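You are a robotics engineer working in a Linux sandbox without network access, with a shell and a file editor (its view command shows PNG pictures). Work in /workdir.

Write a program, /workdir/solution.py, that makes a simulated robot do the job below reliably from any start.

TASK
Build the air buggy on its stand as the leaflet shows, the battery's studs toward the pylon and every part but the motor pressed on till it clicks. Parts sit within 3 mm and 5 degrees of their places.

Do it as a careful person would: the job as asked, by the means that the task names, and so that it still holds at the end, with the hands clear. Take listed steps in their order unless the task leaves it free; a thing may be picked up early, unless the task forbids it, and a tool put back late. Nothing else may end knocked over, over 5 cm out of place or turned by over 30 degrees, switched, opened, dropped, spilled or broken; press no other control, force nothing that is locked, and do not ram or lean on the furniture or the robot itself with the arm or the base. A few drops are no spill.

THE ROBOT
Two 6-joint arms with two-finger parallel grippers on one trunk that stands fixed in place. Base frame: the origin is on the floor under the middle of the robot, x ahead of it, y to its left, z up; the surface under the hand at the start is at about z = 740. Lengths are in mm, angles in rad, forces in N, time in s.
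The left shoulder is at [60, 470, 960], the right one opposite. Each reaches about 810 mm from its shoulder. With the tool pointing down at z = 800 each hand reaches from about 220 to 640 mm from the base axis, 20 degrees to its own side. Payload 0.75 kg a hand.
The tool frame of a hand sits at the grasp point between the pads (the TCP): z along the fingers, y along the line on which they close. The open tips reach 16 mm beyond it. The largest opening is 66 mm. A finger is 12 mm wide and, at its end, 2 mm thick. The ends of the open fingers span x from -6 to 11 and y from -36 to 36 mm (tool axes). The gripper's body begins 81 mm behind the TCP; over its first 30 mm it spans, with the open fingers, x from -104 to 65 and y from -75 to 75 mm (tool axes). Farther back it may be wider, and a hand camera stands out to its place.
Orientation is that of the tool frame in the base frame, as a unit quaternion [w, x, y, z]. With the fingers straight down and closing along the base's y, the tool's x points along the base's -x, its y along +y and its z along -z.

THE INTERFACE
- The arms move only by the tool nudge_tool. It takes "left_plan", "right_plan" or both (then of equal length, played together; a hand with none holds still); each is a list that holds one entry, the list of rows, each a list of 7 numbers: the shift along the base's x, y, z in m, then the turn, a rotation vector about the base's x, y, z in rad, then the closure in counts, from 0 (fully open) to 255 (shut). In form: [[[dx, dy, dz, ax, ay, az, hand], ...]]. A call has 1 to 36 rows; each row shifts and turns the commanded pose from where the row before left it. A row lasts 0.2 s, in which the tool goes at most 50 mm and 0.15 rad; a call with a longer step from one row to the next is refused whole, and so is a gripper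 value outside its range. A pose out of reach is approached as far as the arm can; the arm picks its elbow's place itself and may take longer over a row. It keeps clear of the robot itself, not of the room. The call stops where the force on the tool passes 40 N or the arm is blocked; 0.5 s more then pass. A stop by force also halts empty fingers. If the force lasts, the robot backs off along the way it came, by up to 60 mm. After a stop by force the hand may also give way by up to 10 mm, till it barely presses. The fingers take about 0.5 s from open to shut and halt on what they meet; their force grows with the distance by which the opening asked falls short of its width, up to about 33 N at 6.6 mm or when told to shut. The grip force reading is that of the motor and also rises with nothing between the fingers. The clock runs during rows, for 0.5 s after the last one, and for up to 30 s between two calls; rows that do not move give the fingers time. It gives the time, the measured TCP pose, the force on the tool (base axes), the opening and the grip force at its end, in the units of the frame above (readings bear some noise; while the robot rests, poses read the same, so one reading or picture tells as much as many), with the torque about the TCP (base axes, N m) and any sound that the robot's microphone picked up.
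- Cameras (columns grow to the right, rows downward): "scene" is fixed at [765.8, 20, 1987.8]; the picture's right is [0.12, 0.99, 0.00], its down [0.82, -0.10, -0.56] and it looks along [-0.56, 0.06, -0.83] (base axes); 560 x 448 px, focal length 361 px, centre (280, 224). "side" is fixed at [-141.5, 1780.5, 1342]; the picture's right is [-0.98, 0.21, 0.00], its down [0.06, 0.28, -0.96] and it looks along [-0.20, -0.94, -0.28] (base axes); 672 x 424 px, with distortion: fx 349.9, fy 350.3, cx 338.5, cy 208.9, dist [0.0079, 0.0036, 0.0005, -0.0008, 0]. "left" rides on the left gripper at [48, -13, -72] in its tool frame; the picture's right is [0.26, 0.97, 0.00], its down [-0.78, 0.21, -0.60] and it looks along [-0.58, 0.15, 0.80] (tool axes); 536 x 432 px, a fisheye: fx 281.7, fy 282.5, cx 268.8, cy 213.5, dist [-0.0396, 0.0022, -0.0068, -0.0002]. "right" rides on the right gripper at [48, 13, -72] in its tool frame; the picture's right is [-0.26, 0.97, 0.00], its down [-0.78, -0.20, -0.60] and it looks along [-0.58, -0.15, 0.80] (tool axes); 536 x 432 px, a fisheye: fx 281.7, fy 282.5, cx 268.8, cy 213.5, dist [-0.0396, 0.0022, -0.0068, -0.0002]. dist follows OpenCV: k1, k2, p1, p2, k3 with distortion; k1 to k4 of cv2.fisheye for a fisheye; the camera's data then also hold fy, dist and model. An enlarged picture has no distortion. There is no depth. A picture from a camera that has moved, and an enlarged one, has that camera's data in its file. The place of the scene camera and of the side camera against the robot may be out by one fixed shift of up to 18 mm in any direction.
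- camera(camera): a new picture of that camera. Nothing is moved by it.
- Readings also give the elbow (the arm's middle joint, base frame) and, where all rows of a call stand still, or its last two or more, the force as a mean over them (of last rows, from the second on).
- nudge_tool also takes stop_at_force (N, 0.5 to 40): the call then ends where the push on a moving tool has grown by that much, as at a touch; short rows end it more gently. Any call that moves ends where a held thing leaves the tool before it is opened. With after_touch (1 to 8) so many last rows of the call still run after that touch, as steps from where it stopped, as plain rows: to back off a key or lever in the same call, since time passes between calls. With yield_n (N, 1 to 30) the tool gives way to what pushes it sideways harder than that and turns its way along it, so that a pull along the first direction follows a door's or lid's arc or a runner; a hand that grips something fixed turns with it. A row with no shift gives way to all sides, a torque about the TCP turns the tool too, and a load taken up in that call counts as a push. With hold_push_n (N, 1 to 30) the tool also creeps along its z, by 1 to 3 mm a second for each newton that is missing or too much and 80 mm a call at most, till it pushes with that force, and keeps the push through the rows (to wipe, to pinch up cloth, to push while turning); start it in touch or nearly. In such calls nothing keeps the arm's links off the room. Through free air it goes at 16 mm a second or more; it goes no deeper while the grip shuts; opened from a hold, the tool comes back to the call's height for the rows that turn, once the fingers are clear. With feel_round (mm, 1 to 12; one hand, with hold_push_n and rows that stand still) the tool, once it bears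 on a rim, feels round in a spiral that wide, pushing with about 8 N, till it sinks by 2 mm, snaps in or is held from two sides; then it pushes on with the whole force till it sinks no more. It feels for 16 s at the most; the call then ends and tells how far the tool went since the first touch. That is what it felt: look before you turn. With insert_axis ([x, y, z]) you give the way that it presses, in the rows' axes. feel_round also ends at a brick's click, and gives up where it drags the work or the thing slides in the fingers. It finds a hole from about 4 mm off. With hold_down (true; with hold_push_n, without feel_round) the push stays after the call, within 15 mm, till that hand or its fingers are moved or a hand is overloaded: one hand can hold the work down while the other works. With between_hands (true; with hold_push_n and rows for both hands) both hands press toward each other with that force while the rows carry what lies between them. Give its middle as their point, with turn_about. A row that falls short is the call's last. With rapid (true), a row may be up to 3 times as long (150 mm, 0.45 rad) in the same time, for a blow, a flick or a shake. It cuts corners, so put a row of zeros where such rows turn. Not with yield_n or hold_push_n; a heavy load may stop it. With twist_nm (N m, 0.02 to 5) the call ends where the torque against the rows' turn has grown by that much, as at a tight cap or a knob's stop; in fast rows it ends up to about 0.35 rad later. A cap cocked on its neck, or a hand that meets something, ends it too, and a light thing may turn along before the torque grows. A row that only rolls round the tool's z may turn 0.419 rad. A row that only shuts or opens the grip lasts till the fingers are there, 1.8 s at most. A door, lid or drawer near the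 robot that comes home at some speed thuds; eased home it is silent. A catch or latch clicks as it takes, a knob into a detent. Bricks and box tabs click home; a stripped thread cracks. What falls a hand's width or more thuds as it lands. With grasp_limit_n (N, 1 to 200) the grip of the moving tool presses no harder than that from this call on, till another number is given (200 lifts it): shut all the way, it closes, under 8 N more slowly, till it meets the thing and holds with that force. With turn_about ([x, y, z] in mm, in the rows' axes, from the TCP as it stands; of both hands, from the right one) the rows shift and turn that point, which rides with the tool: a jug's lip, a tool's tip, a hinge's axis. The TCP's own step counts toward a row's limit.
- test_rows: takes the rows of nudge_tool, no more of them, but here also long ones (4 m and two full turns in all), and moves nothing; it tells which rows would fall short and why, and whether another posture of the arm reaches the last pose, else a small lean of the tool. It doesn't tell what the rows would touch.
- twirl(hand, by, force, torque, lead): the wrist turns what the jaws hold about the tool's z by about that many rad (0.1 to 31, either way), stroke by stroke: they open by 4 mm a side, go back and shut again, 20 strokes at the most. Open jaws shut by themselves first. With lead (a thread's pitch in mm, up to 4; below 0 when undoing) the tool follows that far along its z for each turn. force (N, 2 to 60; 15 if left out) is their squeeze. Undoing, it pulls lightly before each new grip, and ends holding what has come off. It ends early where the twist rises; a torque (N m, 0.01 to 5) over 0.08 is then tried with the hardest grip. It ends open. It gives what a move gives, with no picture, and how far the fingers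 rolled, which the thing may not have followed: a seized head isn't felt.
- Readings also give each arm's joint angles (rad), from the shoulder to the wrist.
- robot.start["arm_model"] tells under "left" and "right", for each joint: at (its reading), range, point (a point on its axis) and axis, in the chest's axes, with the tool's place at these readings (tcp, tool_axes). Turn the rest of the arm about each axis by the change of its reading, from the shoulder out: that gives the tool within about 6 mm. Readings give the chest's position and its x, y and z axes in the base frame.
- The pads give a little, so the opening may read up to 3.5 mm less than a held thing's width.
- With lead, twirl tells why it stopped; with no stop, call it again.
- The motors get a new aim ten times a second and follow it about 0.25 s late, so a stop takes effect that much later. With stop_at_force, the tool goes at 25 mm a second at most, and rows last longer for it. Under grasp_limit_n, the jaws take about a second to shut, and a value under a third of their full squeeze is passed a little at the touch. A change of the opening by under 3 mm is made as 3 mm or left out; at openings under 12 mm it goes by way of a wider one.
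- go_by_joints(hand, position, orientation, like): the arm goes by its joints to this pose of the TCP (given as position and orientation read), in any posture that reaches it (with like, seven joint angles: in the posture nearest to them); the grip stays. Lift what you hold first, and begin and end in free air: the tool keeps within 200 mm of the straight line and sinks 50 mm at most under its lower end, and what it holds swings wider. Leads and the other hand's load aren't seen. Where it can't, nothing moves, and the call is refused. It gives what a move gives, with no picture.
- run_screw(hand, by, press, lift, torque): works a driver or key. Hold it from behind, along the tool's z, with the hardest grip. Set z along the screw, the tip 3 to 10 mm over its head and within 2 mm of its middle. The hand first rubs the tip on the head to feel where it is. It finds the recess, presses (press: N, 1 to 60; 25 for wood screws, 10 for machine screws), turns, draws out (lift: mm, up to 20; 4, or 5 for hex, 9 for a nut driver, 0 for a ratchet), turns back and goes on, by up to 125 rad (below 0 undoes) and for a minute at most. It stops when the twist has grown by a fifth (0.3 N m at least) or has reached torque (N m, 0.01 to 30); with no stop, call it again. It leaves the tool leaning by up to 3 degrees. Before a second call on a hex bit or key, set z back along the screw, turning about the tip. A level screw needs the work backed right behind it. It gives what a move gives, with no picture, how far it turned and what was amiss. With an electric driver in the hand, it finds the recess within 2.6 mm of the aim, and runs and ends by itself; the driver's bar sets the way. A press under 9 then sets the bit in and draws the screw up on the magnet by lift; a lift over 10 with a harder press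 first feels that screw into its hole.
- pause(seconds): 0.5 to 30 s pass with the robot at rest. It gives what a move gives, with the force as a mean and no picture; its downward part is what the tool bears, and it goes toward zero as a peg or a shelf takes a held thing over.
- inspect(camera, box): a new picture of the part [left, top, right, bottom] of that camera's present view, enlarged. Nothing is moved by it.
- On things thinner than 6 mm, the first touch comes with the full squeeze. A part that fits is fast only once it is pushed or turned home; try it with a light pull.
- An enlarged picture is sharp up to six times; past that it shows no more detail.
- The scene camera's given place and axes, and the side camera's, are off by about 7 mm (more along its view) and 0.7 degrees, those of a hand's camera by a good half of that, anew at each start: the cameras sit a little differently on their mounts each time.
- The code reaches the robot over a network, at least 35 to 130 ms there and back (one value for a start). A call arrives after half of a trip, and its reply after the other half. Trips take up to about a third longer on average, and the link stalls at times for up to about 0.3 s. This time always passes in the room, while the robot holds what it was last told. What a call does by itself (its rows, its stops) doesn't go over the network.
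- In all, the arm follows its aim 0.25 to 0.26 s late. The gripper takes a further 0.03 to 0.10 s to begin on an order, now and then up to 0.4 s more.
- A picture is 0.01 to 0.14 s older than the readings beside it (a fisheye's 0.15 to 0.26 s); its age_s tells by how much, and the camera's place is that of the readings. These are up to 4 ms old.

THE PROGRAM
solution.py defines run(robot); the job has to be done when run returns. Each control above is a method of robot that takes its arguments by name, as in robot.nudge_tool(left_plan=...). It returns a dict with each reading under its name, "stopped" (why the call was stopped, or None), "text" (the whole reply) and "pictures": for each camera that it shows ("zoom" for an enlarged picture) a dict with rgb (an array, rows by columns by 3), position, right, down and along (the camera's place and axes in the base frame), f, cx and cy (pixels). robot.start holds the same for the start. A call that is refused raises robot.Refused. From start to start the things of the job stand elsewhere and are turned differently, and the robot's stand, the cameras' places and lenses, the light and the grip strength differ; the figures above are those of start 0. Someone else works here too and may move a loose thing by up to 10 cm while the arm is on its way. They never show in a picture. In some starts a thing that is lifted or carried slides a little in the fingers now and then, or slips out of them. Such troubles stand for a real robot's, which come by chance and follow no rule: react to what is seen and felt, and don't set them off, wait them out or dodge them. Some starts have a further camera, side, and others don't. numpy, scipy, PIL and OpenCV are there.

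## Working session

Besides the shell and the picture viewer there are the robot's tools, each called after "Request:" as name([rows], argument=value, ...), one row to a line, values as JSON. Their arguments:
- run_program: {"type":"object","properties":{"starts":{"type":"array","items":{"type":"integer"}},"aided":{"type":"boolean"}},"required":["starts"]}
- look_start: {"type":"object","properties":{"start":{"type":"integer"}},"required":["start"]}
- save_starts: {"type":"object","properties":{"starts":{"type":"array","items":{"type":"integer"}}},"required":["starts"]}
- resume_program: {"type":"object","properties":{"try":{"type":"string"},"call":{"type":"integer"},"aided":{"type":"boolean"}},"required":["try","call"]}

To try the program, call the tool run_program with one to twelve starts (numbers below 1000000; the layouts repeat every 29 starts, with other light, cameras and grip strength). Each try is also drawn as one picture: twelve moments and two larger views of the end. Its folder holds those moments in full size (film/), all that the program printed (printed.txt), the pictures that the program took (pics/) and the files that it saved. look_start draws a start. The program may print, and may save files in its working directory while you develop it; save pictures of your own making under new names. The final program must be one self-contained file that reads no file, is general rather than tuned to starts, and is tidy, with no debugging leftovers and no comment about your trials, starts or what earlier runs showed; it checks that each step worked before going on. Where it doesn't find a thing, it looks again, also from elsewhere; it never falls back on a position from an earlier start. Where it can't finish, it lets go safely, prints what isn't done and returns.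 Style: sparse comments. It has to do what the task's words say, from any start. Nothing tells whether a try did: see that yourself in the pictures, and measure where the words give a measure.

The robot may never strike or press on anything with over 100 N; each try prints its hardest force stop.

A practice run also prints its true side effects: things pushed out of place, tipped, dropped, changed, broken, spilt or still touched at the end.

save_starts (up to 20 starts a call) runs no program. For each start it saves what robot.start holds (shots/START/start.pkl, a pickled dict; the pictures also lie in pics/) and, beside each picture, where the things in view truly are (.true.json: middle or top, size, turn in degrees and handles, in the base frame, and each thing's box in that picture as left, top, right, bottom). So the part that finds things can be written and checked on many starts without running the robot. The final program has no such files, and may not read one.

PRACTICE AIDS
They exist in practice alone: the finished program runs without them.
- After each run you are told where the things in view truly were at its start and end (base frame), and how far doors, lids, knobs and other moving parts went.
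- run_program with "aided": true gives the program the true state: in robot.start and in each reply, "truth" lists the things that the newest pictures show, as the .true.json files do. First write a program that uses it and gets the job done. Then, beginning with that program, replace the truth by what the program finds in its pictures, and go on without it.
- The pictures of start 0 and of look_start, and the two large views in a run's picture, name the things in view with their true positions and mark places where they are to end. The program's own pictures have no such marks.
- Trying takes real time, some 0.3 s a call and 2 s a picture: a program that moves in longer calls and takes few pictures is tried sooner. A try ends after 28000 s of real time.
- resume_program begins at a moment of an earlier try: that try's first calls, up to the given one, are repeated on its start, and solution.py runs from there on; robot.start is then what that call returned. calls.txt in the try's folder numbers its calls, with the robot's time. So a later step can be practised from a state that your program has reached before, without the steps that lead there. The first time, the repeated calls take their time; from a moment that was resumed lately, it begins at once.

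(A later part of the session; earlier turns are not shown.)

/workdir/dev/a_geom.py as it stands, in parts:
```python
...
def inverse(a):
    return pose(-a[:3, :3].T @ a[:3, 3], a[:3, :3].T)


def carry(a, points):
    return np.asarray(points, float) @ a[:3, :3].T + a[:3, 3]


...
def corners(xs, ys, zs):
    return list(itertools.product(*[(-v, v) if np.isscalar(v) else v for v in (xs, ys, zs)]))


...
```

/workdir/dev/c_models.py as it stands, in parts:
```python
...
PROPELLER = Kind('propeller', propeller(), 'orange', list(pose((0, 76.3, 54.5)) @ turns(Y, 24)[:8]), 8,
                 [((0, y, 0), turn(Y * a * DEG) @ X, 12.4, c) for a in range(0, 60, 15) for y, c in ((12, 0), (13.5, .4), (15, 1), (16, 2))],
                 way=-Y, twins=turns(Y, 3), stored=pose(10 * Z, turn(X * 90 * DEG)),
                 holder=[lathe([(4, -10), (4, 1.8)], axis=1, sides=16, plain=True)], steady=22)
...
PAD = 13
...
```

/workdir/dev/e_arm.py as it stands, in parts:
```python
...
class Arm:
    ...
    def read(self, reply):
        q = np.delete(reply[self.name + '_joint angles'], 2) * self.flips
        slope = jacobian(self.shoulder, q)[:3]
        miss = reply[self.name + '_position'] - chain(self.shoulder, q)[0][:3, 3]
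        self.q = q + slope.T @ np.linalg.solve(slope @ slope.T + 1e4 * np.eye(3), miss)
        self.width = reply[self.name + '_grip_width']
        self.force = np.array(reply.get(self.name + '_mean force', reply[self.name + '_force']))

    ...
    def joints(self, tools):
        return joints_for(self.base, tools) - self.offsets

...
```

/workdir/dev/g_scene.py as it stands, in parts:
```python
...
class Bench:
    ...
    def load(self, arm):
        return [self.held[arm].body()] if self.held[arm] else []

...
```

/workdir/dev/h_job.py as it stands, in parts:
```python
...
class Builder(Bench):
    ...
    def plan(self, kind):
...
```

```bash
cd /workdir/dev; cat g_scene.py z_debug.py build.py
```

```text
# ---------------------------------------------------------------- knowing where things are

COLOURS = {  # hue in degrees, saturation and value: from, to
    'green': (75, 135, 0.2, 1, 0.2, 1), 'wood': (15, 55, 0.15, 0.7, 0.3, 1), 'black': (-60, 300, 0, 1, 0, 0.3),
    'purple': (250, 300, 0.25, 1, 0.2, 1), 'teal': (135, 180, 0.3, 1, 0.25, 1), 'red': (-20, 14, 0.45, 1, 0.25, 1),
    'white': (-60, 300, 0, 0.22, 0.6, 1), 'blue': (200, 240, 0.3, 1, 0.2, 1), 'yellow': (42, 66, 0.45, 1, 0.4, 1),
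    'orange': (14, 42, 0.6, 1, 0.45, 1)}
GROUND = Shape([block(600, 600, (MAT - 50, MAT), True)])


def tinted(picture, colour):
    hue, saturation, value = cv2.split(cv2.cvtColor(picture.smooth / 255, cv2.COLOR_RGB2HSV))
    limits = COLOURS[colour]
    hue = (hue + 60) % 360 - 60
    return np.all([(c >= a) & (c <= b) for c, a, b in zip((hue, saturation, value), limits[::2], limits[1::2])], 0).astype(np.uint8)


def blobs(picture, colour, height, screens):
    """Where the patches of the colour on the mat lie, taken at the given height; the largest first."""
    mat, green = np.zeros(picture.limit[::-1], np.uint8), cv2.findNonZero(cv2.erode(tinted(picture, 'green'), np.ones((7, 7))))
    if green is None:
        return []
    cv2.fillConvexPoly(mat, cv2.convexHull(green), 1)
    eye = picture.camera[:3, 3]
    for shape, at in screens:
        for solid in shape.solids:
            points = carry(inverse(picture.camera) @ at, solid.points)
            if points[:, 2].min() > 2:
                outline = cv2.convexHull(picture.project(points).clip(-2e4, 2e4).astype(np.int32))
                cv2.fillConvexPoly(mat, outline, 0)
                cv2.polylines(mat, [outline], True, 0, 9)
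    mask = cv2.morphologyEx(tinted(picture, colour) & mat, cv2.MORPH_CLOSE, np.ones((7, 7)))
    _, _, stats, centres = cv2.connectedComponentsWithStats(cv2.morphologyEx(mask, cv2.MORPH_OPEN, np.ones((2, 2))))
    found = []
    for (left, top, wide, high, area) in sorted(stats[1:].tolist(), key=lambda s: -s[4]):
        ray = picture.camera[:3, :3] @ picture.ray(np.array([left + wide / 2, top + high / 2]))
        distance = (height - eye[2]) / min(ray[2], -1e-3)
        if ray[2] < -0.4 and area * (distance / picture.f) ** 2 > (120 if colour in ('black', 'white') else 20):
            found.append(eye + distance * ray)
    return found


def hole_first(picture, at, screens):
    """The wheel's pose, turned round if its hub shows that the hole lies at the other side."""
    eye = inverse(at) @ picture.camera[:, 3]
    face = np.sign(eye[0])
    hub = carry(at, np.vstack([ring(r, face * 6.5, axis=0, sides=16) for r in (0.7, 1.4, 2, 2.6)]))
    pixels = picture.project(carry(inverse(picture.camera), hub)).astype(np.float32)
    hidden = any(shape.hides(carry(inverse(there), hub), (inverse(there) @ picture.camera)[:3, 3]).any() for shape, there in screens)
    dark, light = np.percentile(cv2.remap(picture.smooth[..., 0], pixels[None], None, cv2.INTER_LINEAR), (8, 92))
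    note('hub', face, dark, light, dark / light, unit(eye[:3] - face * 6.5 * X)[0], hidden)  #dev
    if hidden or abs(unit(eye[:3] - face * 6.5 * X)[0]) < 0.2 or not picture.inside(pixels).all():
        return at
    return at if (dark < 0.82 * light) == (face < 0) else at @ spin(Z * np.pi)


class Part:
    def __init__(self, kind, at):
        self.kind, self.at = kind, at

    def body(self):
        return self.kind.shape, self.at

    def points(self):
        return carry(self.at, self.kind.shape.points)


class Bench:
    """The arms, and what is known of the buggy and of the parts round it."""

    def __init__(self, robot):
        self.arms = [Arm(robot, name) for name in ('left', 'right')]
        for arm in self.arms:
            arm.partner = self.arms[arm is self.arms[0]]
        self.chassis = self.stand = None
        self.buggy, self.mounted, self.loose, self.holders = CHASSIS.shape, [], [], []
        self.held = {arm: None for arm in self.arms}
        self.floor = 765

    def things(self, but=None):
        buggy = [] if self.chassis is None else [(self.buggy, self.chassis)]
        return buggy + self.holders + [part.body() for part in self.loose if part is not but]

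    def obstacles(self, but=None):
        room = [(GROUND, pose([450, 0, self.floor - MAT]))] if self.stand is None else [(GROUND, self.stand), (BACKDROP, self.stand)]
        return room + self.things(but)

    def load(self, arm):
        return [self.held[arm].body()] if self.held[arm] else []

    def hands(self):
        return [(shape, arm.tool @ at) for arm in self.arms for shape, at in [(arm.fingers(False), pose()), *self.load(arm)]]

    def travel(self, arm, goal):
        other = arm.partner
        if arm.lost:
            arm.jump(arm.tool)
        arm.follow(route(arm, goal, self.load(arm), self.obstacles(), balls(other, other.tool, other.width)))

    def park(self, arm):
        if size(gap(arm.tool, arm.home)[:3]) > 40:
            self.travel(arm, arm.home)

    def viewpoints(self, arm, target, distance):
        """Tool poses from which the camera sees the target past the fingers, and their costs."""
        sight = ATTITUDES[:, :3, :3] @ unit(np.array([-0.3, -0.08 * SIDE[arm.name], 0.95]))
        tools = raised(ATTITUDES, target - distance * sight - ATTITUDES[:, :3, :3] @ arm.mount[:3, 3])
        steep = ((sight[:, 2] + 0.9).clip(0) / 0.12) ** 2
        return tools, np.where(sight[:, 2] < -0.55, strain(arm, tools) + steep, np.inf)

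    def view(self, target, distance, arm=None, bias=None):
        """Brings a hand camera to bear on the target and returns that arm."""
        options = []
        for a in [arm] if arm else self.arms:
            tools, cost = self.viewpoints(a, target, distance)
            q = np.nan_to_num(a.joints(tools))
            cost = cost + (bias(q) if bias else 0.15 * size(q - a.q) ** 2)
            options += [(cost[k], a, tools[k]) for k in np.argsort(cost)[:60] if np.isfinite(cost[k])]
        for _, a, tool in sorted(options, key=lambda o: o[0]):
            if clearance([(hand(OPEN), tool)], self.obstacles(), 30) >= 30:
                self.park(a.partner)
                a.grip(OPEN)
                self.travel(a, tool)
                a.send([a.aim])
                return a
        return None

    # ------------------------------------------------------------ the chassis and the calibration

    def find_chassis(self):
        for target in ((450, -20), (450, 110), (450, -150), (540, -20), (350, -20), (450, 240), (450, -280)):
            arm = self.view(np.r_[target, self.floor], 340)
            wide = arm and arm.photograph([np.r_[target, self.floor]], 230)
            for spot in blobs(wide, 'wood', self.floor - MAT, self.hands())[:3] if wide else ():
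                picture = arm.photograph([spot], 125)
                if picture:
                    guesses = raised(turns(Z, 60), spot)
                    score, at, _ = Fit(picture, CHASSIS.shape, self.hands()).best(guesses, spread((14, 14, 14), 3), 3, 8)
                    if score > 0.45:
                        return at
        raise Trouble('the chassis is not to be seen')

    def calibrate(self):
        """Finds the joints' offsets and the cameras' mounts from pictures of the chassis and of the fingers."""
        self.chassis = self.find_chassis()
        self.chassis = pose(self.chassis[:3, 3], turn(Z * np.arctan2(self.chassis[1, 0], self.chassis[0, 0])))
        given, sights = [arm.mount for arm in self.arms], []
        for arm in self.arms:
            visited = []
            for k in range(16):
                if len(visited) == 9:
                    break
                def novelty(q):
                    return sum(5 * np.exp(-size((q - v) * [2, 2, 2, 1.5, 1.5, 0.6]) ** 2 / 1.5) for v in visited) + 0 * q[:, 0]
                target = carry(self.chassis, [0, (-40, 40, 0)[k % 3], 0])
                if not any(self.view(target, d, arm, novelty) for d in (205 + 15 * (k % 4), 290, 350)):
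                    continue
                points = carry(self.chassis, CHASSIS.shape.points)
                picture = arm.photograph(points, 20 if len(visited) < 4 else 6)
                doubt = spread(14, 3) if len(visited) < 4 else spread(4, 1.5)
                score, at, covariance = Fit(picture, CHASSIS.shape, self.hands()).best(self.chassis, doubt, 14)
                if score > 0.5:
                    visited.append(arm.q)
                    axes = np.kron(np.eye(2), arm.camera[:3, :3])
                    sights.append((arm, arm.q, inverse(arm.camera) @ at, axes.T @ covariance @ axes + spread(0.15, 0.1)))
                    if len(visited) in (6, 8):
                        sights += self.sight_fingers(arm)
                    self.adjust(sights, given)
            if len(visited) < 6:
                raise Trouble(f'the {arm.name} camera cannot be calibrated')
        self.stand = self.chassis
        self.floor = self.stand[2, 3] + MAT

    def sight_fingers(self, arm):
        arm.grip(30)
        picture = arm.photograph(carry(arm.tool, corners(5, 17, (0, 16))), 6)
        score, at, covariance = Fit(picture, hand(arm.width, False)).best(arm.tool, spread(0.7, 0.8), 10)
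        axes = np.kron(np.eye(2), arm.camera[:3, :3])
        return [(arm, None, inverse(arm.camera) @ at, axes.T @ covariance @ axes + spread(0.2, 0.2))] if score > 0.3 else []

    def adjust(self, sights, given):
        own = np.r_[np.array([1.5, 1, 1, 2.5, 2, 2.5]) * DEG, [0.7] * 3, [4] * 3, [0.7 * DEG] * 3]
        belief = 1 / np.r_[own, own, 100, 100, 30, 0.002, 0.002, 1] ** 2
        for _ in range(4):
            state = [np.r_[a.offsets, a.base - a.shoulder, gap(pose(), inverse(m) @ a.mount)] for a, m in zip(self.arms, given)]
            state = np.r_[state[0], state[1], 0, 0, 0, np.cross(Z, self.chassis[:3, 2])[:2], 0]
            firm, pull = np.diag(belief), -belief * state
            for arm, q, seen, covariance in sights:
                slope, k = np.zeros((6, 36)), 15 * self.arms.index(arm)
                tool = pose() if q is None else arm.pose_at(q)
                camera = tool @ arm.mount
                at = camera @ seen
                slope[:, k + 9:k + 15] = lever(camera, at[:3, 3])
                if q is not None:
                    slope[:, k:k + 6] = jacobian(arm.base, q + arm.offsets, (arm.mount @ seen)[:3, 3])
                    slope[:3, k + 6:k + 9], slope[:, 30:] = np.eye(3), -np.eye(6)
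                axes, miss = np.kron(np.eye(2), camera[:3, :3]), gap(at, pose() if q is None else self.chassis)
                weight = np.linalg.inv(axes @ covariance @ axes.T)
                weight /= 1 + miss @ weight @ miss / 40 * (_ > 1)
                firm, pull = firm + slope.T @ weight @ slope, pull + slope.T @ weight @ miss
            step = np.linalg.solve(firm, pull)
            self.chassis = shifted(self.chassis, step[30:])
            for arm, part in zip(self.arms, (step[:15], step[15:30])):
                arm.offsets, arm.base, arm.mount = arm.offsets + part[:6], arm.base + part[6:9], arm.mount @ shifted(pose(), part[9:])

    # ------------------------------------------------------------ loose parts

    def identify(self, arm, spot, kinds, fallen):
        """The kind and pose that explain the thing at the spot best."""
        picture = arm.photograph([spot], max(k.shape.radius for k in kinds) + 12)
        found = []
        for kind in kinds if picture else ():
            for stored, lying in ((True, [kind.stored]), (False, rests(kind) if fallen else ())):
                guesses = [raised(yaw @ rest, np.r_[0, 0, self.floor]) for rest in lying for yaw in YAWS]
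                if guesses:
                    eye = picture.camera[:3, 3]
                    middles = np.array([carry(g, kind.shape.middle) for g in guesses])
                    guesses = raised(guesses, eye + (spot - eye) * (middles[:, 2:] - eye[2]) / (spot[2] - eye[2]) - middles)
                    fit = Fit(picture, kind.shape, self.things() + self.hands(), [kind.holder] if stored and kind.holder else [])
                    score, at, _ = fit.best(guesses, spread((6, 6, 1.5), (1.5, 1.5, 6)), 1, 6)
                    found.append((score, kind, hole_first(picture, at, self.hands()) if kind is WHEEL else at, stored))
        return max(found, key=lambda f: f[0], default=(0, None, None, False))

    def missing(self):
        kinds = list(LEAFLET)
        for part in [*self.mounted, *self.loose, *filter(None, self.held.values())]:
            kinds.remove(part.kind)
        return kinds

    def survey(self, targets, fallen):
        """Looks at the targets in turn until no part is missing."""
        for target in targets:
            if not self.missing():
                return
            arm = self.view(target, 270)
            wide = arm and arm.photograph([target], 135)
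            for colour in dict.fromkeys(k.colour for k in self.missing()) if wide else ():
                for spot in blobs(wide, colour, self.floor + 15, self.things() + self.hands())[:6]:
                    kinds = [k for k in dict.fromkeys(self.missing()) if k.colour == colour]
                    if kinds and all(size(spot - carry(p.at, p.kind.shape.middle)) > 20 for p in self.loose):
                        score, kind, at, stored = self.identify(arm, spot, kinds, fallen)
                        if score > 0.5:
                            self.loose.append(Part(kind, at))
                            if stored and kind.holder:
                                self.holders.append((kind.holder, at))
                            note('found', kind.name, score, at[:3, 3], turn_of(at[:3, :3]) / DEG)  #dev


import sys as _sys, time as _time, pickle as _pickle
_T0 = _time.time(); _LOG = open('log.txt', 'w'); _N = [0, 0]; _TR = open('trace.pkl', 'wb')
np.set_printoptions(precision=2, suppress=True, linewidth=200)
def note(*a):
    print(f'[{_C[0]} p{_N[0]} {_time.time() - _T0:.0f}s]', *[f'{x:.2f}' if isinstance(x, float) else x for x in a], file=_LOG, flush=True)
def trace(arm, reply):
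    _N[1] += 1
    if hasattr(arm, 'aim'): _pickle.dump((_C[0], arm.name, _sys._getframe(3).f_code.co_name, arm.aim, arm.q, arm.sag.copy(), arm.force, arm.width), _TR); _TR.flush()
    t = reply['text']
    if reply['stopped'] or any(w in t for w in ('sound', 'click', 'thud', 'short', 'slid', 'slip', 'hear')):
        note('TEXT', ' | '.join(l for l in t.split('\n') if not l.startswith(('left_', 'right_', 'chest', 'time_s', 'truth', 'left joints', 'right joints')))[:400])
def shown(fit, at, score):
    im = cv2.resize(np.ascontiguousarray(fit.picture.rgb), None, fx=1.25, fy=1.25, interpolation=cv2.INTER_CUBIC)
    _, px, n, l = fit.trace(at, fit.samples(at))
    for p in px: cv2.circle(im, tuple(int(v) for v in ((p + .5) * 1.25 - .5) * 16), 10, (255, 0, 255), -1, cv2.LINE_AA, 4)
    im = np.ascontiguousarray(im[::-1, ::-1, ::-1]); cv2.putText(im, f'p{_N[0]} c{_C[0]} {score:.2f}', (4, 16), 0, .55, (0, 0, 255), 2)
    cv2.imwrite(f'f{_N[0]:03d}.jpg', im, [1, 85]); _N[0] += 1

_C = [0]
class Counted:
    def __init__(self, robot): self._r = robot
    def __getattr__(self, name):
        v = getattr(self._r, name)
        if name in ('start', 'Refused'): return v
        def call(**k):
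            _C[0] += 1
            return v(**k)
        return call
_KINDS = {k.name: k for k in LEAFLET}
def _pack(v):
    if isinstance(v, Part): return ('P', {k: _pack(x) for k, x in v.__dict__.items()})
    if isinstance(v, Kind): return ('K', v.name)
    if isinstance(v, Shape): return ('H', next(k.name for k in LEAFLET if k.holder is v))
    if isinstance(v, list): return ('L', [_pack(x) for x in v])
    if isinstance(v, tuple): return ('T', [_pack(x) for x in v])
    return ('V', v)
def _unpack(v):
    t, x = v
    if t == 'P':
        p = Part(None, None); p.__dict__.update({k: _unpack(y) for k, y in x.items()}); return p
    return _KINDS[x] if t == 'K' else _KINDS[x].holder if t == 'H' else [_unpack(y) for y in x] if t == 'L' else tuple(_unpack(y) for y in x) if t == 'T' else x
def checkpoint(b, name=''):
    state = dict(calls=_C[0], arms=[{k: (dict(v, rgb=np.zeros(v['rgb'].shape[:2] + (0,))) if k == 'lens' else v) for k, v in a.__dict__.items() if k not in ('robot', 'partner')} for a in b.arms],
                 held=[_pack(b.held[a]) for a in b.arms], rest={k: _pack(v) for k, v in b.__dict__.items() if k not in ('arms', 'held', 'buggy', 'robot')})
    _pickle.dump(state, open(f'ck{_C[0]}.pkl', 'wb')); note('CHECKPOINT', _C[0], name)
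def restore(robot, cls):
    import base64
    state = _pickle.loads(base64.b64decode(_STATE))
    b = cls.__new__(cls); b.arms = [Arm.__new__(Arm) for _ in range(2)]
    for a, d in zip(b.arms, state['arms']): a.lost = False; a.__dict__.update(d); a.robot = robot; a.partner = b.arms[a is b.arms[0]]
    b.held = {a: _unpack(h) for a, h in zip(b.arms, state['held'])}
    b.__dict__.update({k: _unpack(v) for k, v in state['rest'].items()})
    b.__dict__.setdefault('last_seen', b.stand[:3, 3])
    b.buggy = joined([(CHASSIS.shape, pose())] + [p.body() for p in b.mounted]); _C[0] = state['calls']
    return b
_STATE = None
import glob,sys,os,re,base64
# build.py [final] [extra.py ...] [RUN:CALL to resume from a checkpoint]
os.chdir(os.path.dirname(os.path.abspath(__file__)))
s=''.join(open(f).read() for f in sorted(glob.glob('[a-y]_*.py')))
if 'final' in sys.argv: s=''.join(l for l in s.splitlines(True) if not l.rstrip().endswith('#dev'))
else:
    s+=open('z_debug.py').read()
    for f in sys.argv[1:]:
        if ':' in f:
            r,c=f.split(':'); s+='\n_STATE = %r\n'%base64.b64encode(open(glob.glob(f'../runs/{r}*/ck{c}.pkl')[0],'rb').read())
        else: s+='\n'+open(f).read()
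compile(s,'solution.py','exec'); open('../solution.py','w').write(s); print(len(s.splitlines()),'lines')
```

```bash
cd /workdir/dev; cat h_job.py
```

```text
# ---------------------------------------------------------------- handling the parts

TIP = 16 * Z


def alike(a, b, shift, tilt):
    step = gap(a, b)
    return size(step[:3]) < shift and size(step[3:]) < tilt * DEG


class Builder(Bench):

    def seats(self, kind):
        taken = [part.at[:3, 3] for part in self.mounted if part.kind is kind]
        return [seat for seat in kind.seats if all(size(seat[:3, 3] - t) > 10 for t in taken)]

    def free_spots(self, spots, radius):
        room = Shape([lathe([(radius, 0), (radius, 30)], sides=12, plain=True)])
        return [s for s in carry(self.stand, spots) if clearance([(room, pose(s))], self.things(), 15) >= 15]

    def stops(self, kind, lying):
        """Poses on the mat, within both arms' reach, in which a part may be set down."""
        spots = self.free_spots(corners((-115, -90), range(-150, 200, 25), [MAT]), kind.shape.radius)
        spots.sort(key=lambda s: max(size(s - arm.base) for arm in self.arms))
        return [raised(yaw @ rest, spot) for spot in spots[:5:2] for rest in lying for yaw in YAWS[::2]]

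    def steadying(self, arm, kind, seat):
        """How the arm can hold the work: by the board, in line with a wheel's push, or else by the cab."""
        if kind is WHEEL:
            line = (inverse(self.stand) @ seat)[1, 3]
            spots = self.free_spots(corners((-125, -95, 100), line + np.arange(-90, 91, 30), [MAT]), 5)
            costs = ((carry(inverse(self.stand), spots)[:, 1] - line) / 45) ** 2
        else:
            spots, costs = [carry(self.chassis, BEACON.seats[0][:3, 3])], [0]
        return Bearing(arm, spots, costs, self.floor, self.obstacles())

    def plan(self, kind):
        holder = next((arm for arm in self.arms if self.held[arm]), None)
        parts = [self.held[holder]] if holder else [part for part in self.loose if part.kind is kind]
        held = holder and (holder, inverse(parts[0].at), holder.width + 1)
        helpers = {}

        def hindrance(arm, tool, width, start, seat):
            way = 0 if seat is None else seat[:3, :3] @ kind.way
            cost = crowding(tool, width + (7 if seat is None else 3.5), self.obstacles(parts[start]), 0 if holder else 0.8, way)
            if seat is not None and kind.steady and np.isfinite(cost):
                cost += (max(0, abs(np.cross(tool[:3, 3] - arm.base, way)[2]) - 460) / 22) ** 2
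                key = arm, round(seat[1, 3])
                if key not in helpers:
                    helpers[key] = self.steadying(arm.partner, kind, seat)
                cost += helpers[key].beside(balls(arm, tool, width + 8))[0]
            return cost

        starts = [holder.tool @ p.at if holder else p.at for p in parts]
        seats = [self.chassis @ seat for seat in self.seats(kind)]
        upright = [rest for rest in rests(kind) if (kind.twins[:, :3, :3] @ rest[2, :3] @ kind.stored[2, :3]).max() > 0.95]
        best = np.inf, None
        for lying, enough in (([], 11), (upright, 40), (rests(kind)[:3], np.inf)):
            best = min(best, first_move(self.arms, kind, starts, self.stops(kind, lying), seats, self.floor, hindrance, held), key=lambda o: o[0])
            if best[0] < enough:
                note('plan', kind.name, float(best[0]))  #dev
                return parts[best[1][0]], *best[1][1:]
        raise Trouble(f'no grip takes the {kind.name} to its place')

    # ------------------------------------------------------------ looking

    def refit(self, picture, kind, at, doubt, screens):
        """The part's pose as the picture shows it near the given one, or None."""
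        if not picture:
            return None
        guesses = at @ turns(Y, 36)[np.arange(-6, 6)] if kind is PROPELLER else at
        score, found, covariance = Fit(picture, kind.shape, screens).best(guesses, doubt, 4 if kind is PROPELLER else 24, 7)
        note('part', kind.name, score, gap(at, found) / [1, 1, 1, DEG, DEG, DEG])  #dev
        return None if score < 0.42 else hole_first(picture, found, screens) if kind is WHEEL else found

    def see_loose(self, arm, part):
        """Brings the part's pose up to date, and tells whether it lay about as thought."""
        before = part.at
        part.at = self.refit(arm.photograph(part.points(), 10), part.kind, before, spread((3.5, 3.5, 1.5), (1.5, 1.5, 4)),
                             self.things(part) + self.hands())
        if part.at is None:
            self.loose.remove(part)
            self.last_seen = before[:3, 3]
            raise Trouble(f'the {part.kind.name} is not where it was')
        return alike(before, part.at, 6, 8)

    def see_held(self, arm):
        """Brings the held part's pose up to date, and tells whether it lay about as thought."""
        part = self.held[arm]
        picture, before = arm.photograph(carry(arm.tool, part.points()), 9), part.at
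        pivot = lever(arm.tool @ pose(PAD * Z), carry(arm.tool, before[:3, 3]))
        doubt = pivot @ spread((2, 0.5, 2), (1.5, 6, 1.5)) @ pivot.T
        screens = [(a.fingers(False), a.tool) for a in self.arms] + [(self.buggy, self.chassis)]
        at = self.refit(picture, part.kind, arm.tool @ before, doubt, screens) if arm.width > 3 else None
        if at is None:
            raise Trouble(f'the {part.kind.name} is not in the fingers as it should be')
        part.at = inverse(arm.tool) @ at
        return alike(before, part.at, 2.5, 4)

    def see_buggy(self, arm, near):
        points = carry(self.chassis, self.buggy.at)
        picture = arm.photograph(points[size(points - near) < 85], 3)
        if picture:
            score, at, _ = Fit(picture, self.buggy, self.hands()).best(self.chassis, spread((2, 2, 0.7), (0.7, 0.5, 1.5)), 12)
            note('buggy', score, gap(self.stand, at) / [1, 1, 1, DEG, DEG, DEG])  #dev
            if score > 0.42:
                self.chassis = at
                return
        raise Trouble('the buggy is not where it was')

    # ------------------------------------------------------------ taking and setting down

    def pick(self, part, arm, tool, width):
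        grip = inverse(part.at) @ tool
        self.park(arm.partner)
        arm.grip(width + 24)
        self.travel(arm, raised(tool, 40 * retreat(tool)))
        if not self.see_loose(arm, part):
            return
        arm.grip(width + 8)
        tool = part.at @ grip
        arm.slide(raised(tool, 14 * retreat(tool)))
        arm.settle(raised(tool, 14 * retreat(tool)), across=1.2, along=3, way=retreat(tool))
        arm.slide(raised(tool, 1.5 * retreat(tool)), 3)
        arm.settle(tool, across=0.6, along=0.7)
        arm.grip(0)
        note('shut', arm.width, width, arm.miss(tool, PAD * Z) / [1, 1, 1, DEG, DEG, DEG])  #dev
        if abs(arm.width + 1.3 - width) > 2.7:
            arm.grip(width + 8)
            raise Trouble(f'the fingers missed the {part.kind.name}')
        self.loose.remove(part)
        part.at, self.held[arm] = inverse(arm.tool) @ part.at, part
        start = arm.tool
        arm.slide(raised(start, 14 * Z), 3)
        arm.slide(raised(start, 26 * Z))
        self.see_held(arm)

    def let_go(self, arm, way=0):
        self.held[arm] = None
        arm.grip(arm.width + 6.5)
        self.withdraw(arm, way)

    def withdraw(self, arm, way=0):
        clear = raised(arm.tool, 12 * retreat(arm.tool, way))
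        arm.slide(clear, 4)
        arm.slide(raised(clear, 28 * retreat(clear)))

    def set_down(self, arm, place):
        part = self.held[arm]
        self.travel(arm, raised(place @ inverse(part.at), 14 * Z))
        if not self.see_held(arm):
            return
        goal = place @ inverse(part.at)
        arm.slide(raised(goal, 2.5 * Z), 3)
        arm.settle(raised(goal, -0.8 * Z), across=2, along=0.5, tries=4)
        note('down', arm.miss(goal, PAD * Z) / [1, 1, 1, DEG, DEG, DEG], arm.force)  #dev
        part.at = raised(place, (arm.tool @ part.at - place)[:3, 3] * [1, 1, 0])
        self.loose.append(part)
        self.let_go(arm)

    # ------------------------------------------------------------ pressing on

    def steady(self, arm, tool, force):
        """Bears down with the shut fingertips on what lies under them at the tool pose."""
        if tool is None:
            raise Trouble(f'the {arm.name} hand has no room to hold the work')
        arm.grip(0)
        self.travel(arm, raised(tool, 6 * Z + 25 * retreat(tool)))
        arm.slide(raised(tool, 6 * Z), 5)
        arm.settle(raised(tool, 3 * Z), TIP, across=1, along=1.5)
        arm.settle(raised(tool, -1 * Z), TIP, across=2, along=1, tries=2)
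        for share in (0.3, 1):
            arm.bear(-share * force * Z, TIP, tool)
        note('steady', arm.name, np.arccos(-tool[2, 2]) / DEG, arm.miss(tool, TIP) / [1, 1, 1, DEG, DEG, DEG], arm.force)  #dev

    def lift_off(self, arm):
        arm.bear(0 * Z, TIP, arm.tool)
        self.withdraw(arm)

    def aim(self, arm, seat, short=0):
        """The tool pose that has the held part so many mm short of the seat."""
        part = self.held[arm]
        return self.chassis @ seat @ pose(-short * part.kind.way) @ inverse(part.at)

    def push_home(self, arm, seat):
        """Creeps into the lead-in and then presses harder and harder. Tells whether the part went home."""
        part, kind, clicks = self.held[arm], self.held[arm].kind, arm.clicks
        way, goal, depths = (self.chassis @ seat)[:3, :3] @ kind.way, self.aim(arm, seat), kind.shape.points @ kind.way
        nose, tail = carry(part.at, np.outer((depths.max(), depths.min()), kind.way))
        # Beyond the stand's ends, a push from above leans toward its middle, so that the buggy doesn't tip.
        lean = 0 if kind.steady or abs(seat[1, 3]) < 45 else -0.22 * np.sign(seat[1, 3]) * self.chassis[:3, 1]

        def short():
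            return arm.miss(goal, nose)[:3] @ way

        def state():  #dev
            miss = arm.miss(goal, nose)  #dev
            return miss[:3] @ way, miss[:3] - (miss[:3] @ way) * way, miss[3:] / DEG, arm.force  #dev

        stalls = 0
        try:
            for _ in range(40):
                before, aside = short(), size(np.cross(arm.miss(goal, nose)[:3], way))
                if stalls == 4 or before < (1 if kind is MOTOR else kind.travel - 3):
                    break
                waiting = aside > 0.6 and kind.travel < before < kind.travel + 2
                arm.correct(raised(goal, -way * (before - (0.2 if waiting else 1.5))), nose, way, 1)
                note('in', *state())  #dev
                stalls = stalls + 1 if before - short() < 0.3 and not waiting else 0
            for force in (2, 3) if kind is MOTOR else (4, 7, 10, 13, 16, 18, 20, 22, 25, 28):
                arm.bear(force * (way + lean), tail, goal)
                note('bear', force, *state())  #dev
                if arm.clicks > clicks or short() < -9 or short() > 3.5 and force > 15:
                    break
        except Stopped:
            pass
        arm.bear(0 * way, nose, goal)
        note('seated', arm.clicks - clicks, *state())  #dev
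        return short() < 1.5 if kind is MOTOR else arm.clicks > clicks

    def mount(self, arm, place):
        part, kind, helper = self.held[arm], self.held[arm].kind, arm.partner
        seat, way = inverse(self.chassis) @ place, place[:3, :3] @ kind.way
        self.park(helper)
        self.travel(arm, raised(self.aim(arm, seat, kind.travel + (18 if kind in (CAB, CLAMP) else 9)), 6 * Z * (kind.way[2] == 0)))
        self.see_buggy(arm, place[:3, 3])
        if not self.see_held(arm):
            return
        arm.slide(self.aim(arm, seat, kind.travel + 4.5), 3)
        if kind.steady:
            self.steady(helper, self.steadying(helper, kind, place).beside(balls(arm, self.aim(arm, seat), arm.width + 8))[1], kind.steady)
        self.see_buggy(arm, place[:3, 3])
        home = self.see_held(arm) and self.push_home(arm, seat)
        if home:
            self.see_buggy(arm, place[:3, 3])  #dev
            self.see_held(arm)  #dev
            note('home', gap(seat, inverse(self.chassis) @ arm.tool @ part.at) / [1, 1, 1, DEG, DEG, DEG])  #dev
            part.at = seat
            self.mounted.append(part)
            self.buggy = joined([(CHASSIS.shape, pose())] + [p.body() for p in self.mounted])
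            self.let_go(arm, way)
        else:
            arm.slide(raised(arm.tool, way * (arm.miss(self.aim(arm, seat, kind.travel + 9), PAD * Z)[:3] @ way)), 2)
        if kind.steady:
            self.lift_off(helper)
        if not home:
            raise Trouble(f'the {kind.name} did not go home')

    # ------------------------------------------------------------ the job

    def recover(self):
        """Brings both hands clear after a mishap, and finds out what they still hold."""
        for arm in self.arms:
            arm.bear(0 * Z, TIP, arm.tool)
            if self.held[arm] and arm.width < 3:
                self.held[arm], self.last_seen = None, arm.tool[:3, 3]
            if clearance([(shape, arm.tool @ at) for shape, at in [(arm.fingers(), pose()), *self.load(arm)]], self.obstacles(), 12) < 12:
                self.withdraw(arm)

    def step(self, kind):
        if not any(part.kind is kind for part in [*self.loose, *filter(None, self.held.values())]):
            self.search(kind)
        part, arm, tool, width, place, seated = self.plan(kind)
        if not self.held[arm]:
            self.pick(part, arm, tool, width)
        elif seated:
            self.mount(arm, place)
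        else:
            self.set_down(arm, place)

    def search(self, kind):
        targets = carry(self.stand, corners((-130, 0, 110), range(-260, 261, 130), [MAT]))
        self.survey([self.last_seen, *sorted(targets, key=lambda t: size(t - self.last_seen))], True)
        if not any(part.kind is kind for part in self.loose):
            raise Trouble(f'the {kind.name} is not to be seen')

    def fit(self, kind):
        count, mishaps = len(self.mounted), 0
        for _ in range(30):
            try:
                self.step(kind)
            except Trouble as trouble:
                note('TROUBLE', trouble)  #dev
                mishaps += 1
                self.recover()
                if mishaps > 2:
                    raise
            if len(self.mounted) > count:
                return
        raise Trouble(f'the {kind.name} does not get to its place')

    def prepare(self):
        for arm in self.arms:
            arm.jump(arm.home)
        self.calibrate()
        for a in self.arms: note(a.name, a.offsets * 1e3, a.base, a.mount[:3, 3], a.sag * 1e3)  #dev
        note(self.chassis[:3, 3], turn_of(self.chassis[:3, :3]) / DEG)  #dev
        self.last_seen = carry(self.stand, MAT * Z)
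        self.survey(carry(self.stand, [(x, y, MAT) for y in (210, -200) for x in (-60, 60)] + [(0, -130, MAT), (0, 130, MAT)]), False)
        note('missing', [k.name for k in self.missing()])  #dev


def run(robot):
    robot = Counted(robot)  #dev
    builder = Builder(robot)
    if _STATE: builder = restore(robot, Builder)  #dev
    try:
        if not _STATE:  #dev
            builder.prepare()
        for kind in LEAFLET[len(builder.mounted):]:
            checkpoint(builder, kind.name)  #dev
            builder.fit(kind)
        note('DONE')  #dev
    except Trouble as trouble:
        note('GAVE UP', trouble)  #dev
        print('Not done:', trouble)
    for arm in builder.arms:
        builder.park(arm)
```

```bash
cd /workdir; ls runs | tail -8; ./lg 025 ' in |chain' 200 | tail -60; cat sheet.py raw.py dev/look.py dev/offline.py
```

```text
018_start0
019_start0
020_start0
021_start0
022_start0
023_start0
024_start0
025_start0
[782 p0 198s] CHECKPOINT 782 clamp
[782 p0 198s] plan clamp 1.07
[788 p1 203s] part clamp 0.80 [1.18 2.19 0.12 -0.07 0.36 0.13]
[794 p1 205s] shut 30.20 31 [0.44 0.15 0.6 0.4 0.04 -0.16]
[798 p2 207s] part clamp 0.83 [-0.36 -0.21 -0.59 -0.33 -0.08 0.27]
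[798 p2 207s] plan clamp 0.65
[803 p3 215s] buggy 0.72 [0.35 -0. -0.21 -0.02 -0.09 0.47]
[805 p4 216s] part clamp 0.83 [0.03 0.01 -0.07 -0.04 -0.04 -0.03]
[808 p5 218s] buggy 0.69 [0.58 -0.3 -0.03 -0.08 -0.18 0.53]
[810 p6 219s] part clamp 0.83 [-0. 0.01 -0. -0.01 -0.01 -0.03]
[821 p6 224s] bear 4 1.32 [-1.07 -0.49 -0.] [-0.43 -0.12 0.44] [-3.7 -2.8 5.8]
[822 p6 224s] bear 7 1.16 [-1.49 -0.94 -0.] [-0.62 -0.29 0.89] [3.1 4.8 10.]
[823 p6 225s] bear 10 1.16 [-1.53 -0.76 -0.] [-0.61 -0.64 1.29] [-4.4 -2.8 11.3]
[824 p6 225s] TEXT heard: snap
[824 p6 225s] bear 13 0.35 [-1.59 -0.42 -0.01] [-0.63 -0.69 1.36] [-0.1 3.4 14.2]
[825 p6 226s] seated 1 0.56 [-1.37 -0.32 -0.01] [-0.52 -0.47 1.16] [0.8 1.1 1.6]
[827 p7 227s] buggy 0.71 [0.91 0.51 0.14 -0.05 -0.08 -0.32]
[829 p8 228s] part clamp 0.85 [-0.05 -0.11 0.09 0.04 0.02 0.05]
[829 p8 228s] home [-0.07 -0.69 0.53 0.47 0.3 -0.2]
[832 p8 231s] CHECKPOINT 832 propeller
[832 p8 234s] plan propeller 7.84
[836 p9 237s] part propeller 0.86 [1.25 0.89 -2.02 0.15 -1.32 0.1]
[853 p9 247s] shut 15.30 12.40 [-1.59 0.36 -0.76 -0.44 0.07 0.28]
[854 p9 248s] TROUBLE the fingers missed the propeller
[858 p9 253s] plan propeller 7.84
[862 p10 254s] part propeller 0.86 [-0.16 0.14 -0.15 -0.07 -0.02 16.56]
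[862 p10 257s] plan propeller 7.84
[865 p11 259s] part propeller 0.86 [-0.06 0.49 0.22 0.02 -0.03 0.05]
[880 p11 269s] shut 15.10 12.40 [-1.55 -0.1 -1.33 0.03 0.32 0.22]
[881 p11 269s] TROUBLE the fingers missed the propeller
[885 p11 274s] plan propeller 7.86
[889 p12 276s] part propeller 0.84 [0.15 0.08 -0.01 -0.06 -0.01 27.2]
[889 p12 278s] plan propeller 7.86
[892 p13 280s] part propeller 0.85 [-0.32 0.18 -0.01 -0.03 0.03 -0.07]
[901 p13 285s] shut 14.60 12.40 [-0.14 -0.04 -0.69 0.02 -0.01 0.07]
[902 p13 286s] TROUBLE the fingers missed the propeller
[906 p13 288s] GAVE UP the fingers missed the propeller
import sys,glob
from PIL import Image
# sheet.py run cols size idx...   (idx: n or a-b, or a file name)
d=glob.glob(f'/workdir/runs/{sys.argv[1]}*')[0]; cols=int(sys.argv[2]); sz=int(sys.argv[3]); F=[]
for a in sys.argv[4:]:
    if a[0].isdigit() and '.' not in a:
        lo,hi=(a.split('-')*2)[:2]; F+=[f'{d}/f{i:03d}.jpg' for i in range(int(lo),int(hi)+1)]
    else: F+=sorted(glob.glob(f'{d}/{a}'))
ims=[Image.open(f).convert('RGB') for f in F if glob.glob(f)]; ims=[i.resize((sz,int(sz*i.height/i.width)),Image.LANCZOS) for i in ims]; h=max(i.height for i in ims)
M=Image.new('RGB',(sz*cols,h*((len(ims)+cols-1)//cols)))
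for k,i in enumerate(ims): M.paste(i,((k%cols)*sz,(k//cols)*h))
M.save('/workdir/pics/a.png')
import sys,glob,os
from PIL import Image
# raw.py run cols size idx[:x0,y0,x1,y1 in 0..1 of the turned picture]...  (raw zoom pictures, by order of inspect calls)
d=glob.glob(f'/workdir/runs/{sys.argv[1]}*')[0]; cols=int(sys.argv[2]); sz=int(sys.argv[3])
Z=sorted(glob.glob(d+'/pics/*_zoom.png'),key=lambda f:int(os.path.basename(f).split('_')[0])); ims=[]
for a in sys.argv[4:]:
    k,_,c=a.partition(':'); im=Image.open(Z[int(k)]).convert('RGB').rotate(180)
    if c: c=eval(c); im=im.crop((int(c[0]*im.width),int(c[1]*im.height),int(c[2]*im.width),int(c[3]*im.height)))
    ims.append(im.resize((sz,int(sz*im.height/im.width)),Image.LANCZOS))
h=max(i.height for i in ims); M=Image.new('RGB',(sz*cols,h*((len(ims)+cols-1)//cols)))
for k,i in enumerate(ims): M.paste(i,((k%cols)*sz,(k//cols)*h))
M.save('/workdir/pics/a.png')
exec(open('/workdir/dev/offline.py').read().split("if __name__")[0])
import json
from PIL import Image
def shown(*a): pass
def load_trace(run):
    f=open(glob.glob(f'/workdir/runs/{run}*')[0]+'/trace.pkl','rb'); out=[]
    while True:
        try: out.append(pickle.load(f))
        except EOFError: return out
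def zooms(run):
    d=glob.glob(f'/workdir/runs/{run}*')[0]
    Z=sorted(glob.glob(d+'/pics/*_zoom.png'),key=lambda f:int(os.path.basename(f).split('_')[0]))
    calls=[int(l.split()[0]) for l in open(d+'/calls.txt') if 'inspect' in l]
    return list(zip(calls[-len(Z):],Z))
def picture(run,k,b):
    """k-th zoom of the run, with the calibrated camera; sets that arm's q and width"""
    call,f=zooms(run)[k]; j=json.load(open(f[:-3]+'json')); j['rgb']=np.array(Image.open(f).convert('RGB'))
    t=[t for t in load_trace(run) if t[0]<call][-1]; arm=next(a for a in b.arms if a.name==t[1]); arm.q,arm.width=t[4],t[7]
    return Picture(j,arm.camera),arm
def draw(p,items,k=1.5):
    im=cv2.resize(np.ascontiguousarray(p.rgb),None,fx=k,fy=k,interpolation=cv2.INTER_CUBIC)
    for shape,at,col in items:
        A=inverse(p.camera)@at
        for a,b_ in [e[:2] for s in shape.solids for e in s.edges]+[(l[i-1],l[i]) for l,_ in shape.outlines for i in range(len(l))]:
            u=((p.project(carry(A,[a,b_]))+.5)*k-.5).clip(-1e4,1e4)
            cv2.line(im,tuple((u[0]*16).astype(int).tolist()),tuple((u[1]*16).astype(int).tolist()),col,1,cv2.LINE_AA,4)
    return np.ascontiguousarray(im[::-1,::-1])
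def save(ims,cols,sz=500):
    ims=[Image.fromarray(i) for i in ims]; ims=[i.resize((sz,int(sz*i.height/i.width)),Image.LANCZOS) for i in ims]; h=max(i.height for i in ims)
    M=Image.new('RGB',(sz*cols,h*((len(ims)+cols-1)//cols)))
    for k,i in enumerate(ims): M.paste(i,((k%cols)*sz,(k//cols)*h))
    M.save('/workdir/pics/a.png')
# offline planning test: python offline.py dx dy
import sys,os,glob,base64,time,pickle
os.chdir('/tmp')
src=''.join(open(f).read() for f in sorted(glob.glob('/workdir/dev/[a-y]_*.py')))+open('/workdir/dev/z_debug.py').read()
exec(compile(src,'sol','exec'))
def note(*a): print('   ',*a)
def load(ck,dx=0,dy=0):
    global _STATE
    _STATE=base64.b64encode(open(glob.glob(f'/workdir/runs/{ck.split(":")[0]}*/ck{ck.split(":")[1]}.pkl')[0],'rb').read())
    b=restore(None,Builder); d=np.array([dx,dy,0.])
    b.chassis=raised(b.chassis,d); b.stand=raised(b.stand,d); b.holders=[(s,raised(a,d)) for s,a in b.holders]
    for p in b.loose: p.at=raised(p.at,d)
    return b
if __name__=='__main__':
  for dx,dy in eval(sys.argv[1]):
    b=load('014:133',dx,dy); print('layout',dx,dy)
    for kind in LEAFLET:
        t=time.time(); out=[]
        note=lambda *a: out.append(a)
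        try: part,arm,tool,width,place,seated=b.plan(kind)
        except Trouble as e: print(kind.name,e); part=next(p for p in b.loose if p.kind is kind); seated=False
        ch=[o for o in out if o[0]=='chain']
        print(' ',kind.name,round(out[-1][2],1) if out and out[-1][0]=='plan' else None,[(m[0],int(m[1]),float(m[2]),m[3].astype(int).tolist()) for m in ch[-1][1]] if ch else None,ch and ch[-1][2],f'{time.time()-t:.1f}s')
        last=ch[-1][1][-1][3] if ch else b.chassis[:3,3]
        seat=min(b.seats(kind),key=lambda s:size((b.chassis@s)[:3,3]-last))
        b.loose.remove(part); part.at=seat; b.mounted.append(part); b.buggy=joined([(CHASSIS.shape, pose())] + [p.body() for p in b.mounted])
```

```bash
cd /workdir; python sheet.py 025 4 420 8-15
```

```text
(no output)
```

View /workdir/pics/a.png

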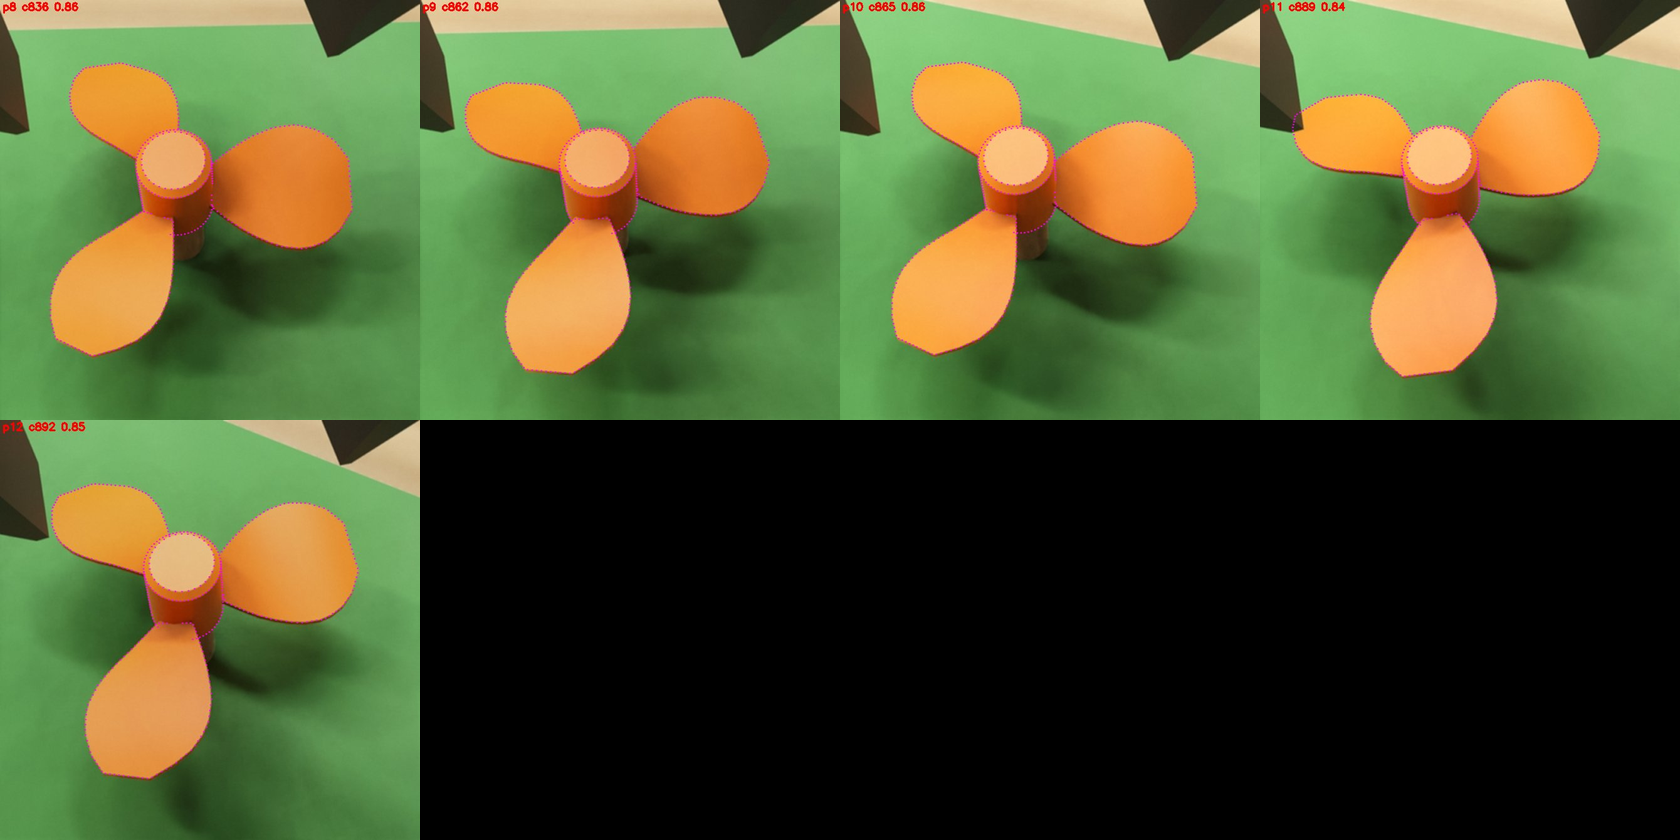

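```bash
cd /workdir; ./lg 025 'xxx' 250 | grep -A1 chain | tail -12; ls pics | head -80; cat > /tmp/t1.py <<'E'
exec(open('/workdir/dev/look.py').read())
b=load('025:832')
part,arm,tool,width,place,seated=b.plan(PROPELLER)
g=inverse(part.at)@tool
print(arm.name,g,carry(g,PAD*Z), carry(g,corners(4.9,(-7.5,7.5),[16])))
print(part.at, place, place@g, arm.joints(tool), arm.joints(place@g))
E
python /tmp/t1.py
```

```text
--
[858 p9 253s] chain [('right', (10.0), (12.4), ([319., -27., 764.])), ('left', (20.0), (12.4), ([435., 100., 853.]))] 537
[858 p9 253s] plan propeller 7.84
--
[862 p10 257s] chain [('right', (10.0), (12.4), ([319., -27., 764.])), ('left', (20.0), (12.4), ([435., 100., 853.]))] 538
[862 p10 257s] plan propeller 7.84
--
[885 p11 274s] chain [('right', (10.0), (12.4), ([319., -27., 764.])), ('left', (20.0), (12.4), ([435., 100., 853.]))] 541
[885 p11 274s] plan propeller 7.86
--
[889 p12 278s] chain [('right', (10.0), (12.4), ([319., -27., 764.])), ('left', (20.0), (12.4), ([435., 100., 853.]))] 546
[889 p12 278s] plan propeller 7.86
a.png
b.png
c.png
prop.png
pylon.png
    chain [('right', np.float64(9.0), np.float64(12.4), array([319., -27., 764.])), ('left', np.float64(20.0), np.float64(12.4), array([435., 100., 853.]))] 535
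    plan propeller 7.843726958408553
right [[ 0.7  -0.71 -0.12  1.6 ]
 [-0.17  0.   -0.98 24.8 ]
 [ 0.7   0.71 -0.12  1.6 ]
 [ 0.    0.    0.    1.  ]] [ 0. 12. -0.] [[ 1.52  9.9  -9.08]
 [-9.08  9.9   1.52]
 [ 8.35  8.19 -2.26]
 [-2.26  8.19  8.35]]
[[  -0.5     0.02   -0.86  525.03]
 [  -0.86    0.      0.5  -217.05]
 [   0.01    1.      0.02  777.22]
 [   0.      0.      0.      1.  ]] [[ -0.    -0.    -1.   318.91]
 [ -1.     0.     0.   -26.58]
 [  0.     1.    -0.   764.07]
 [  0.     0.     0.     1.  ]] [[ -0.7   -0.71   0.12 317.31]
 [ -0.7    0.71   0.12 -28.18]
 [ -0.17  -0.    -0.98 788.88]
 [  0.     0.     0.     1.  ]] [0.49 0.7  1.41 0.01 0.91 0.25] [ 1.04  0.67  1.52 -0.01  0.8   0.29]
```

```bash
cd /workdir; ls runs/004*/pics runs/005*/pics runs/006*/pics | grep png | head -60; cat start0/pics/000_scene.true.json 2>/dev/null | head -c 1500; ls shots | head -40
```

```text
000_left.png
000_right.png
000_scene.png
000_side.png
001_zoom.png
002_zoom.png
003_zoom.png
004_zoom.png
005_zoom.png
006_zoom.png
007_zoom.png
008_zoom.png
009_zoom.png
010_zoom.png
000_left.png
000_right.png
000_scene.png
000_side.png
019_right.png
000_left.png
000_right.png
000_scene.png
000_side.png
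006_zoom.png
010_zoom.png
015_zoom.png
020_zoom.png
024_zoom.png
029_zoom.png
034_zoom.png
038_zoom.png
043_zoom.png
048_zoom.png
053_zoom.png
057_zoom.png
062_zoom.png
067_zoom.png
071_zoom.png
076_zoom.png
081_zoom.png
085_zoom.png
090_zoom.png
095_zoom.png
100_zoom.png
104_zoom.png
109_zoom.png
114_zoom.png
119_zoom.png
123_zoom.png
128_zoom.png
132_zoom.png
137_zoom.png
142_zoom.png
146_zoom.png
151_zoom.png
158_zoom.png
162_zoom.png
167_zoom.png
171_zoom.png
176_zoom.png
0
1
10
11
12
13
14
15
16
17
18
19
2
20
21
22
23
24
25
26
27
28
29
3
30
31
4
5
6
7
8
9
```

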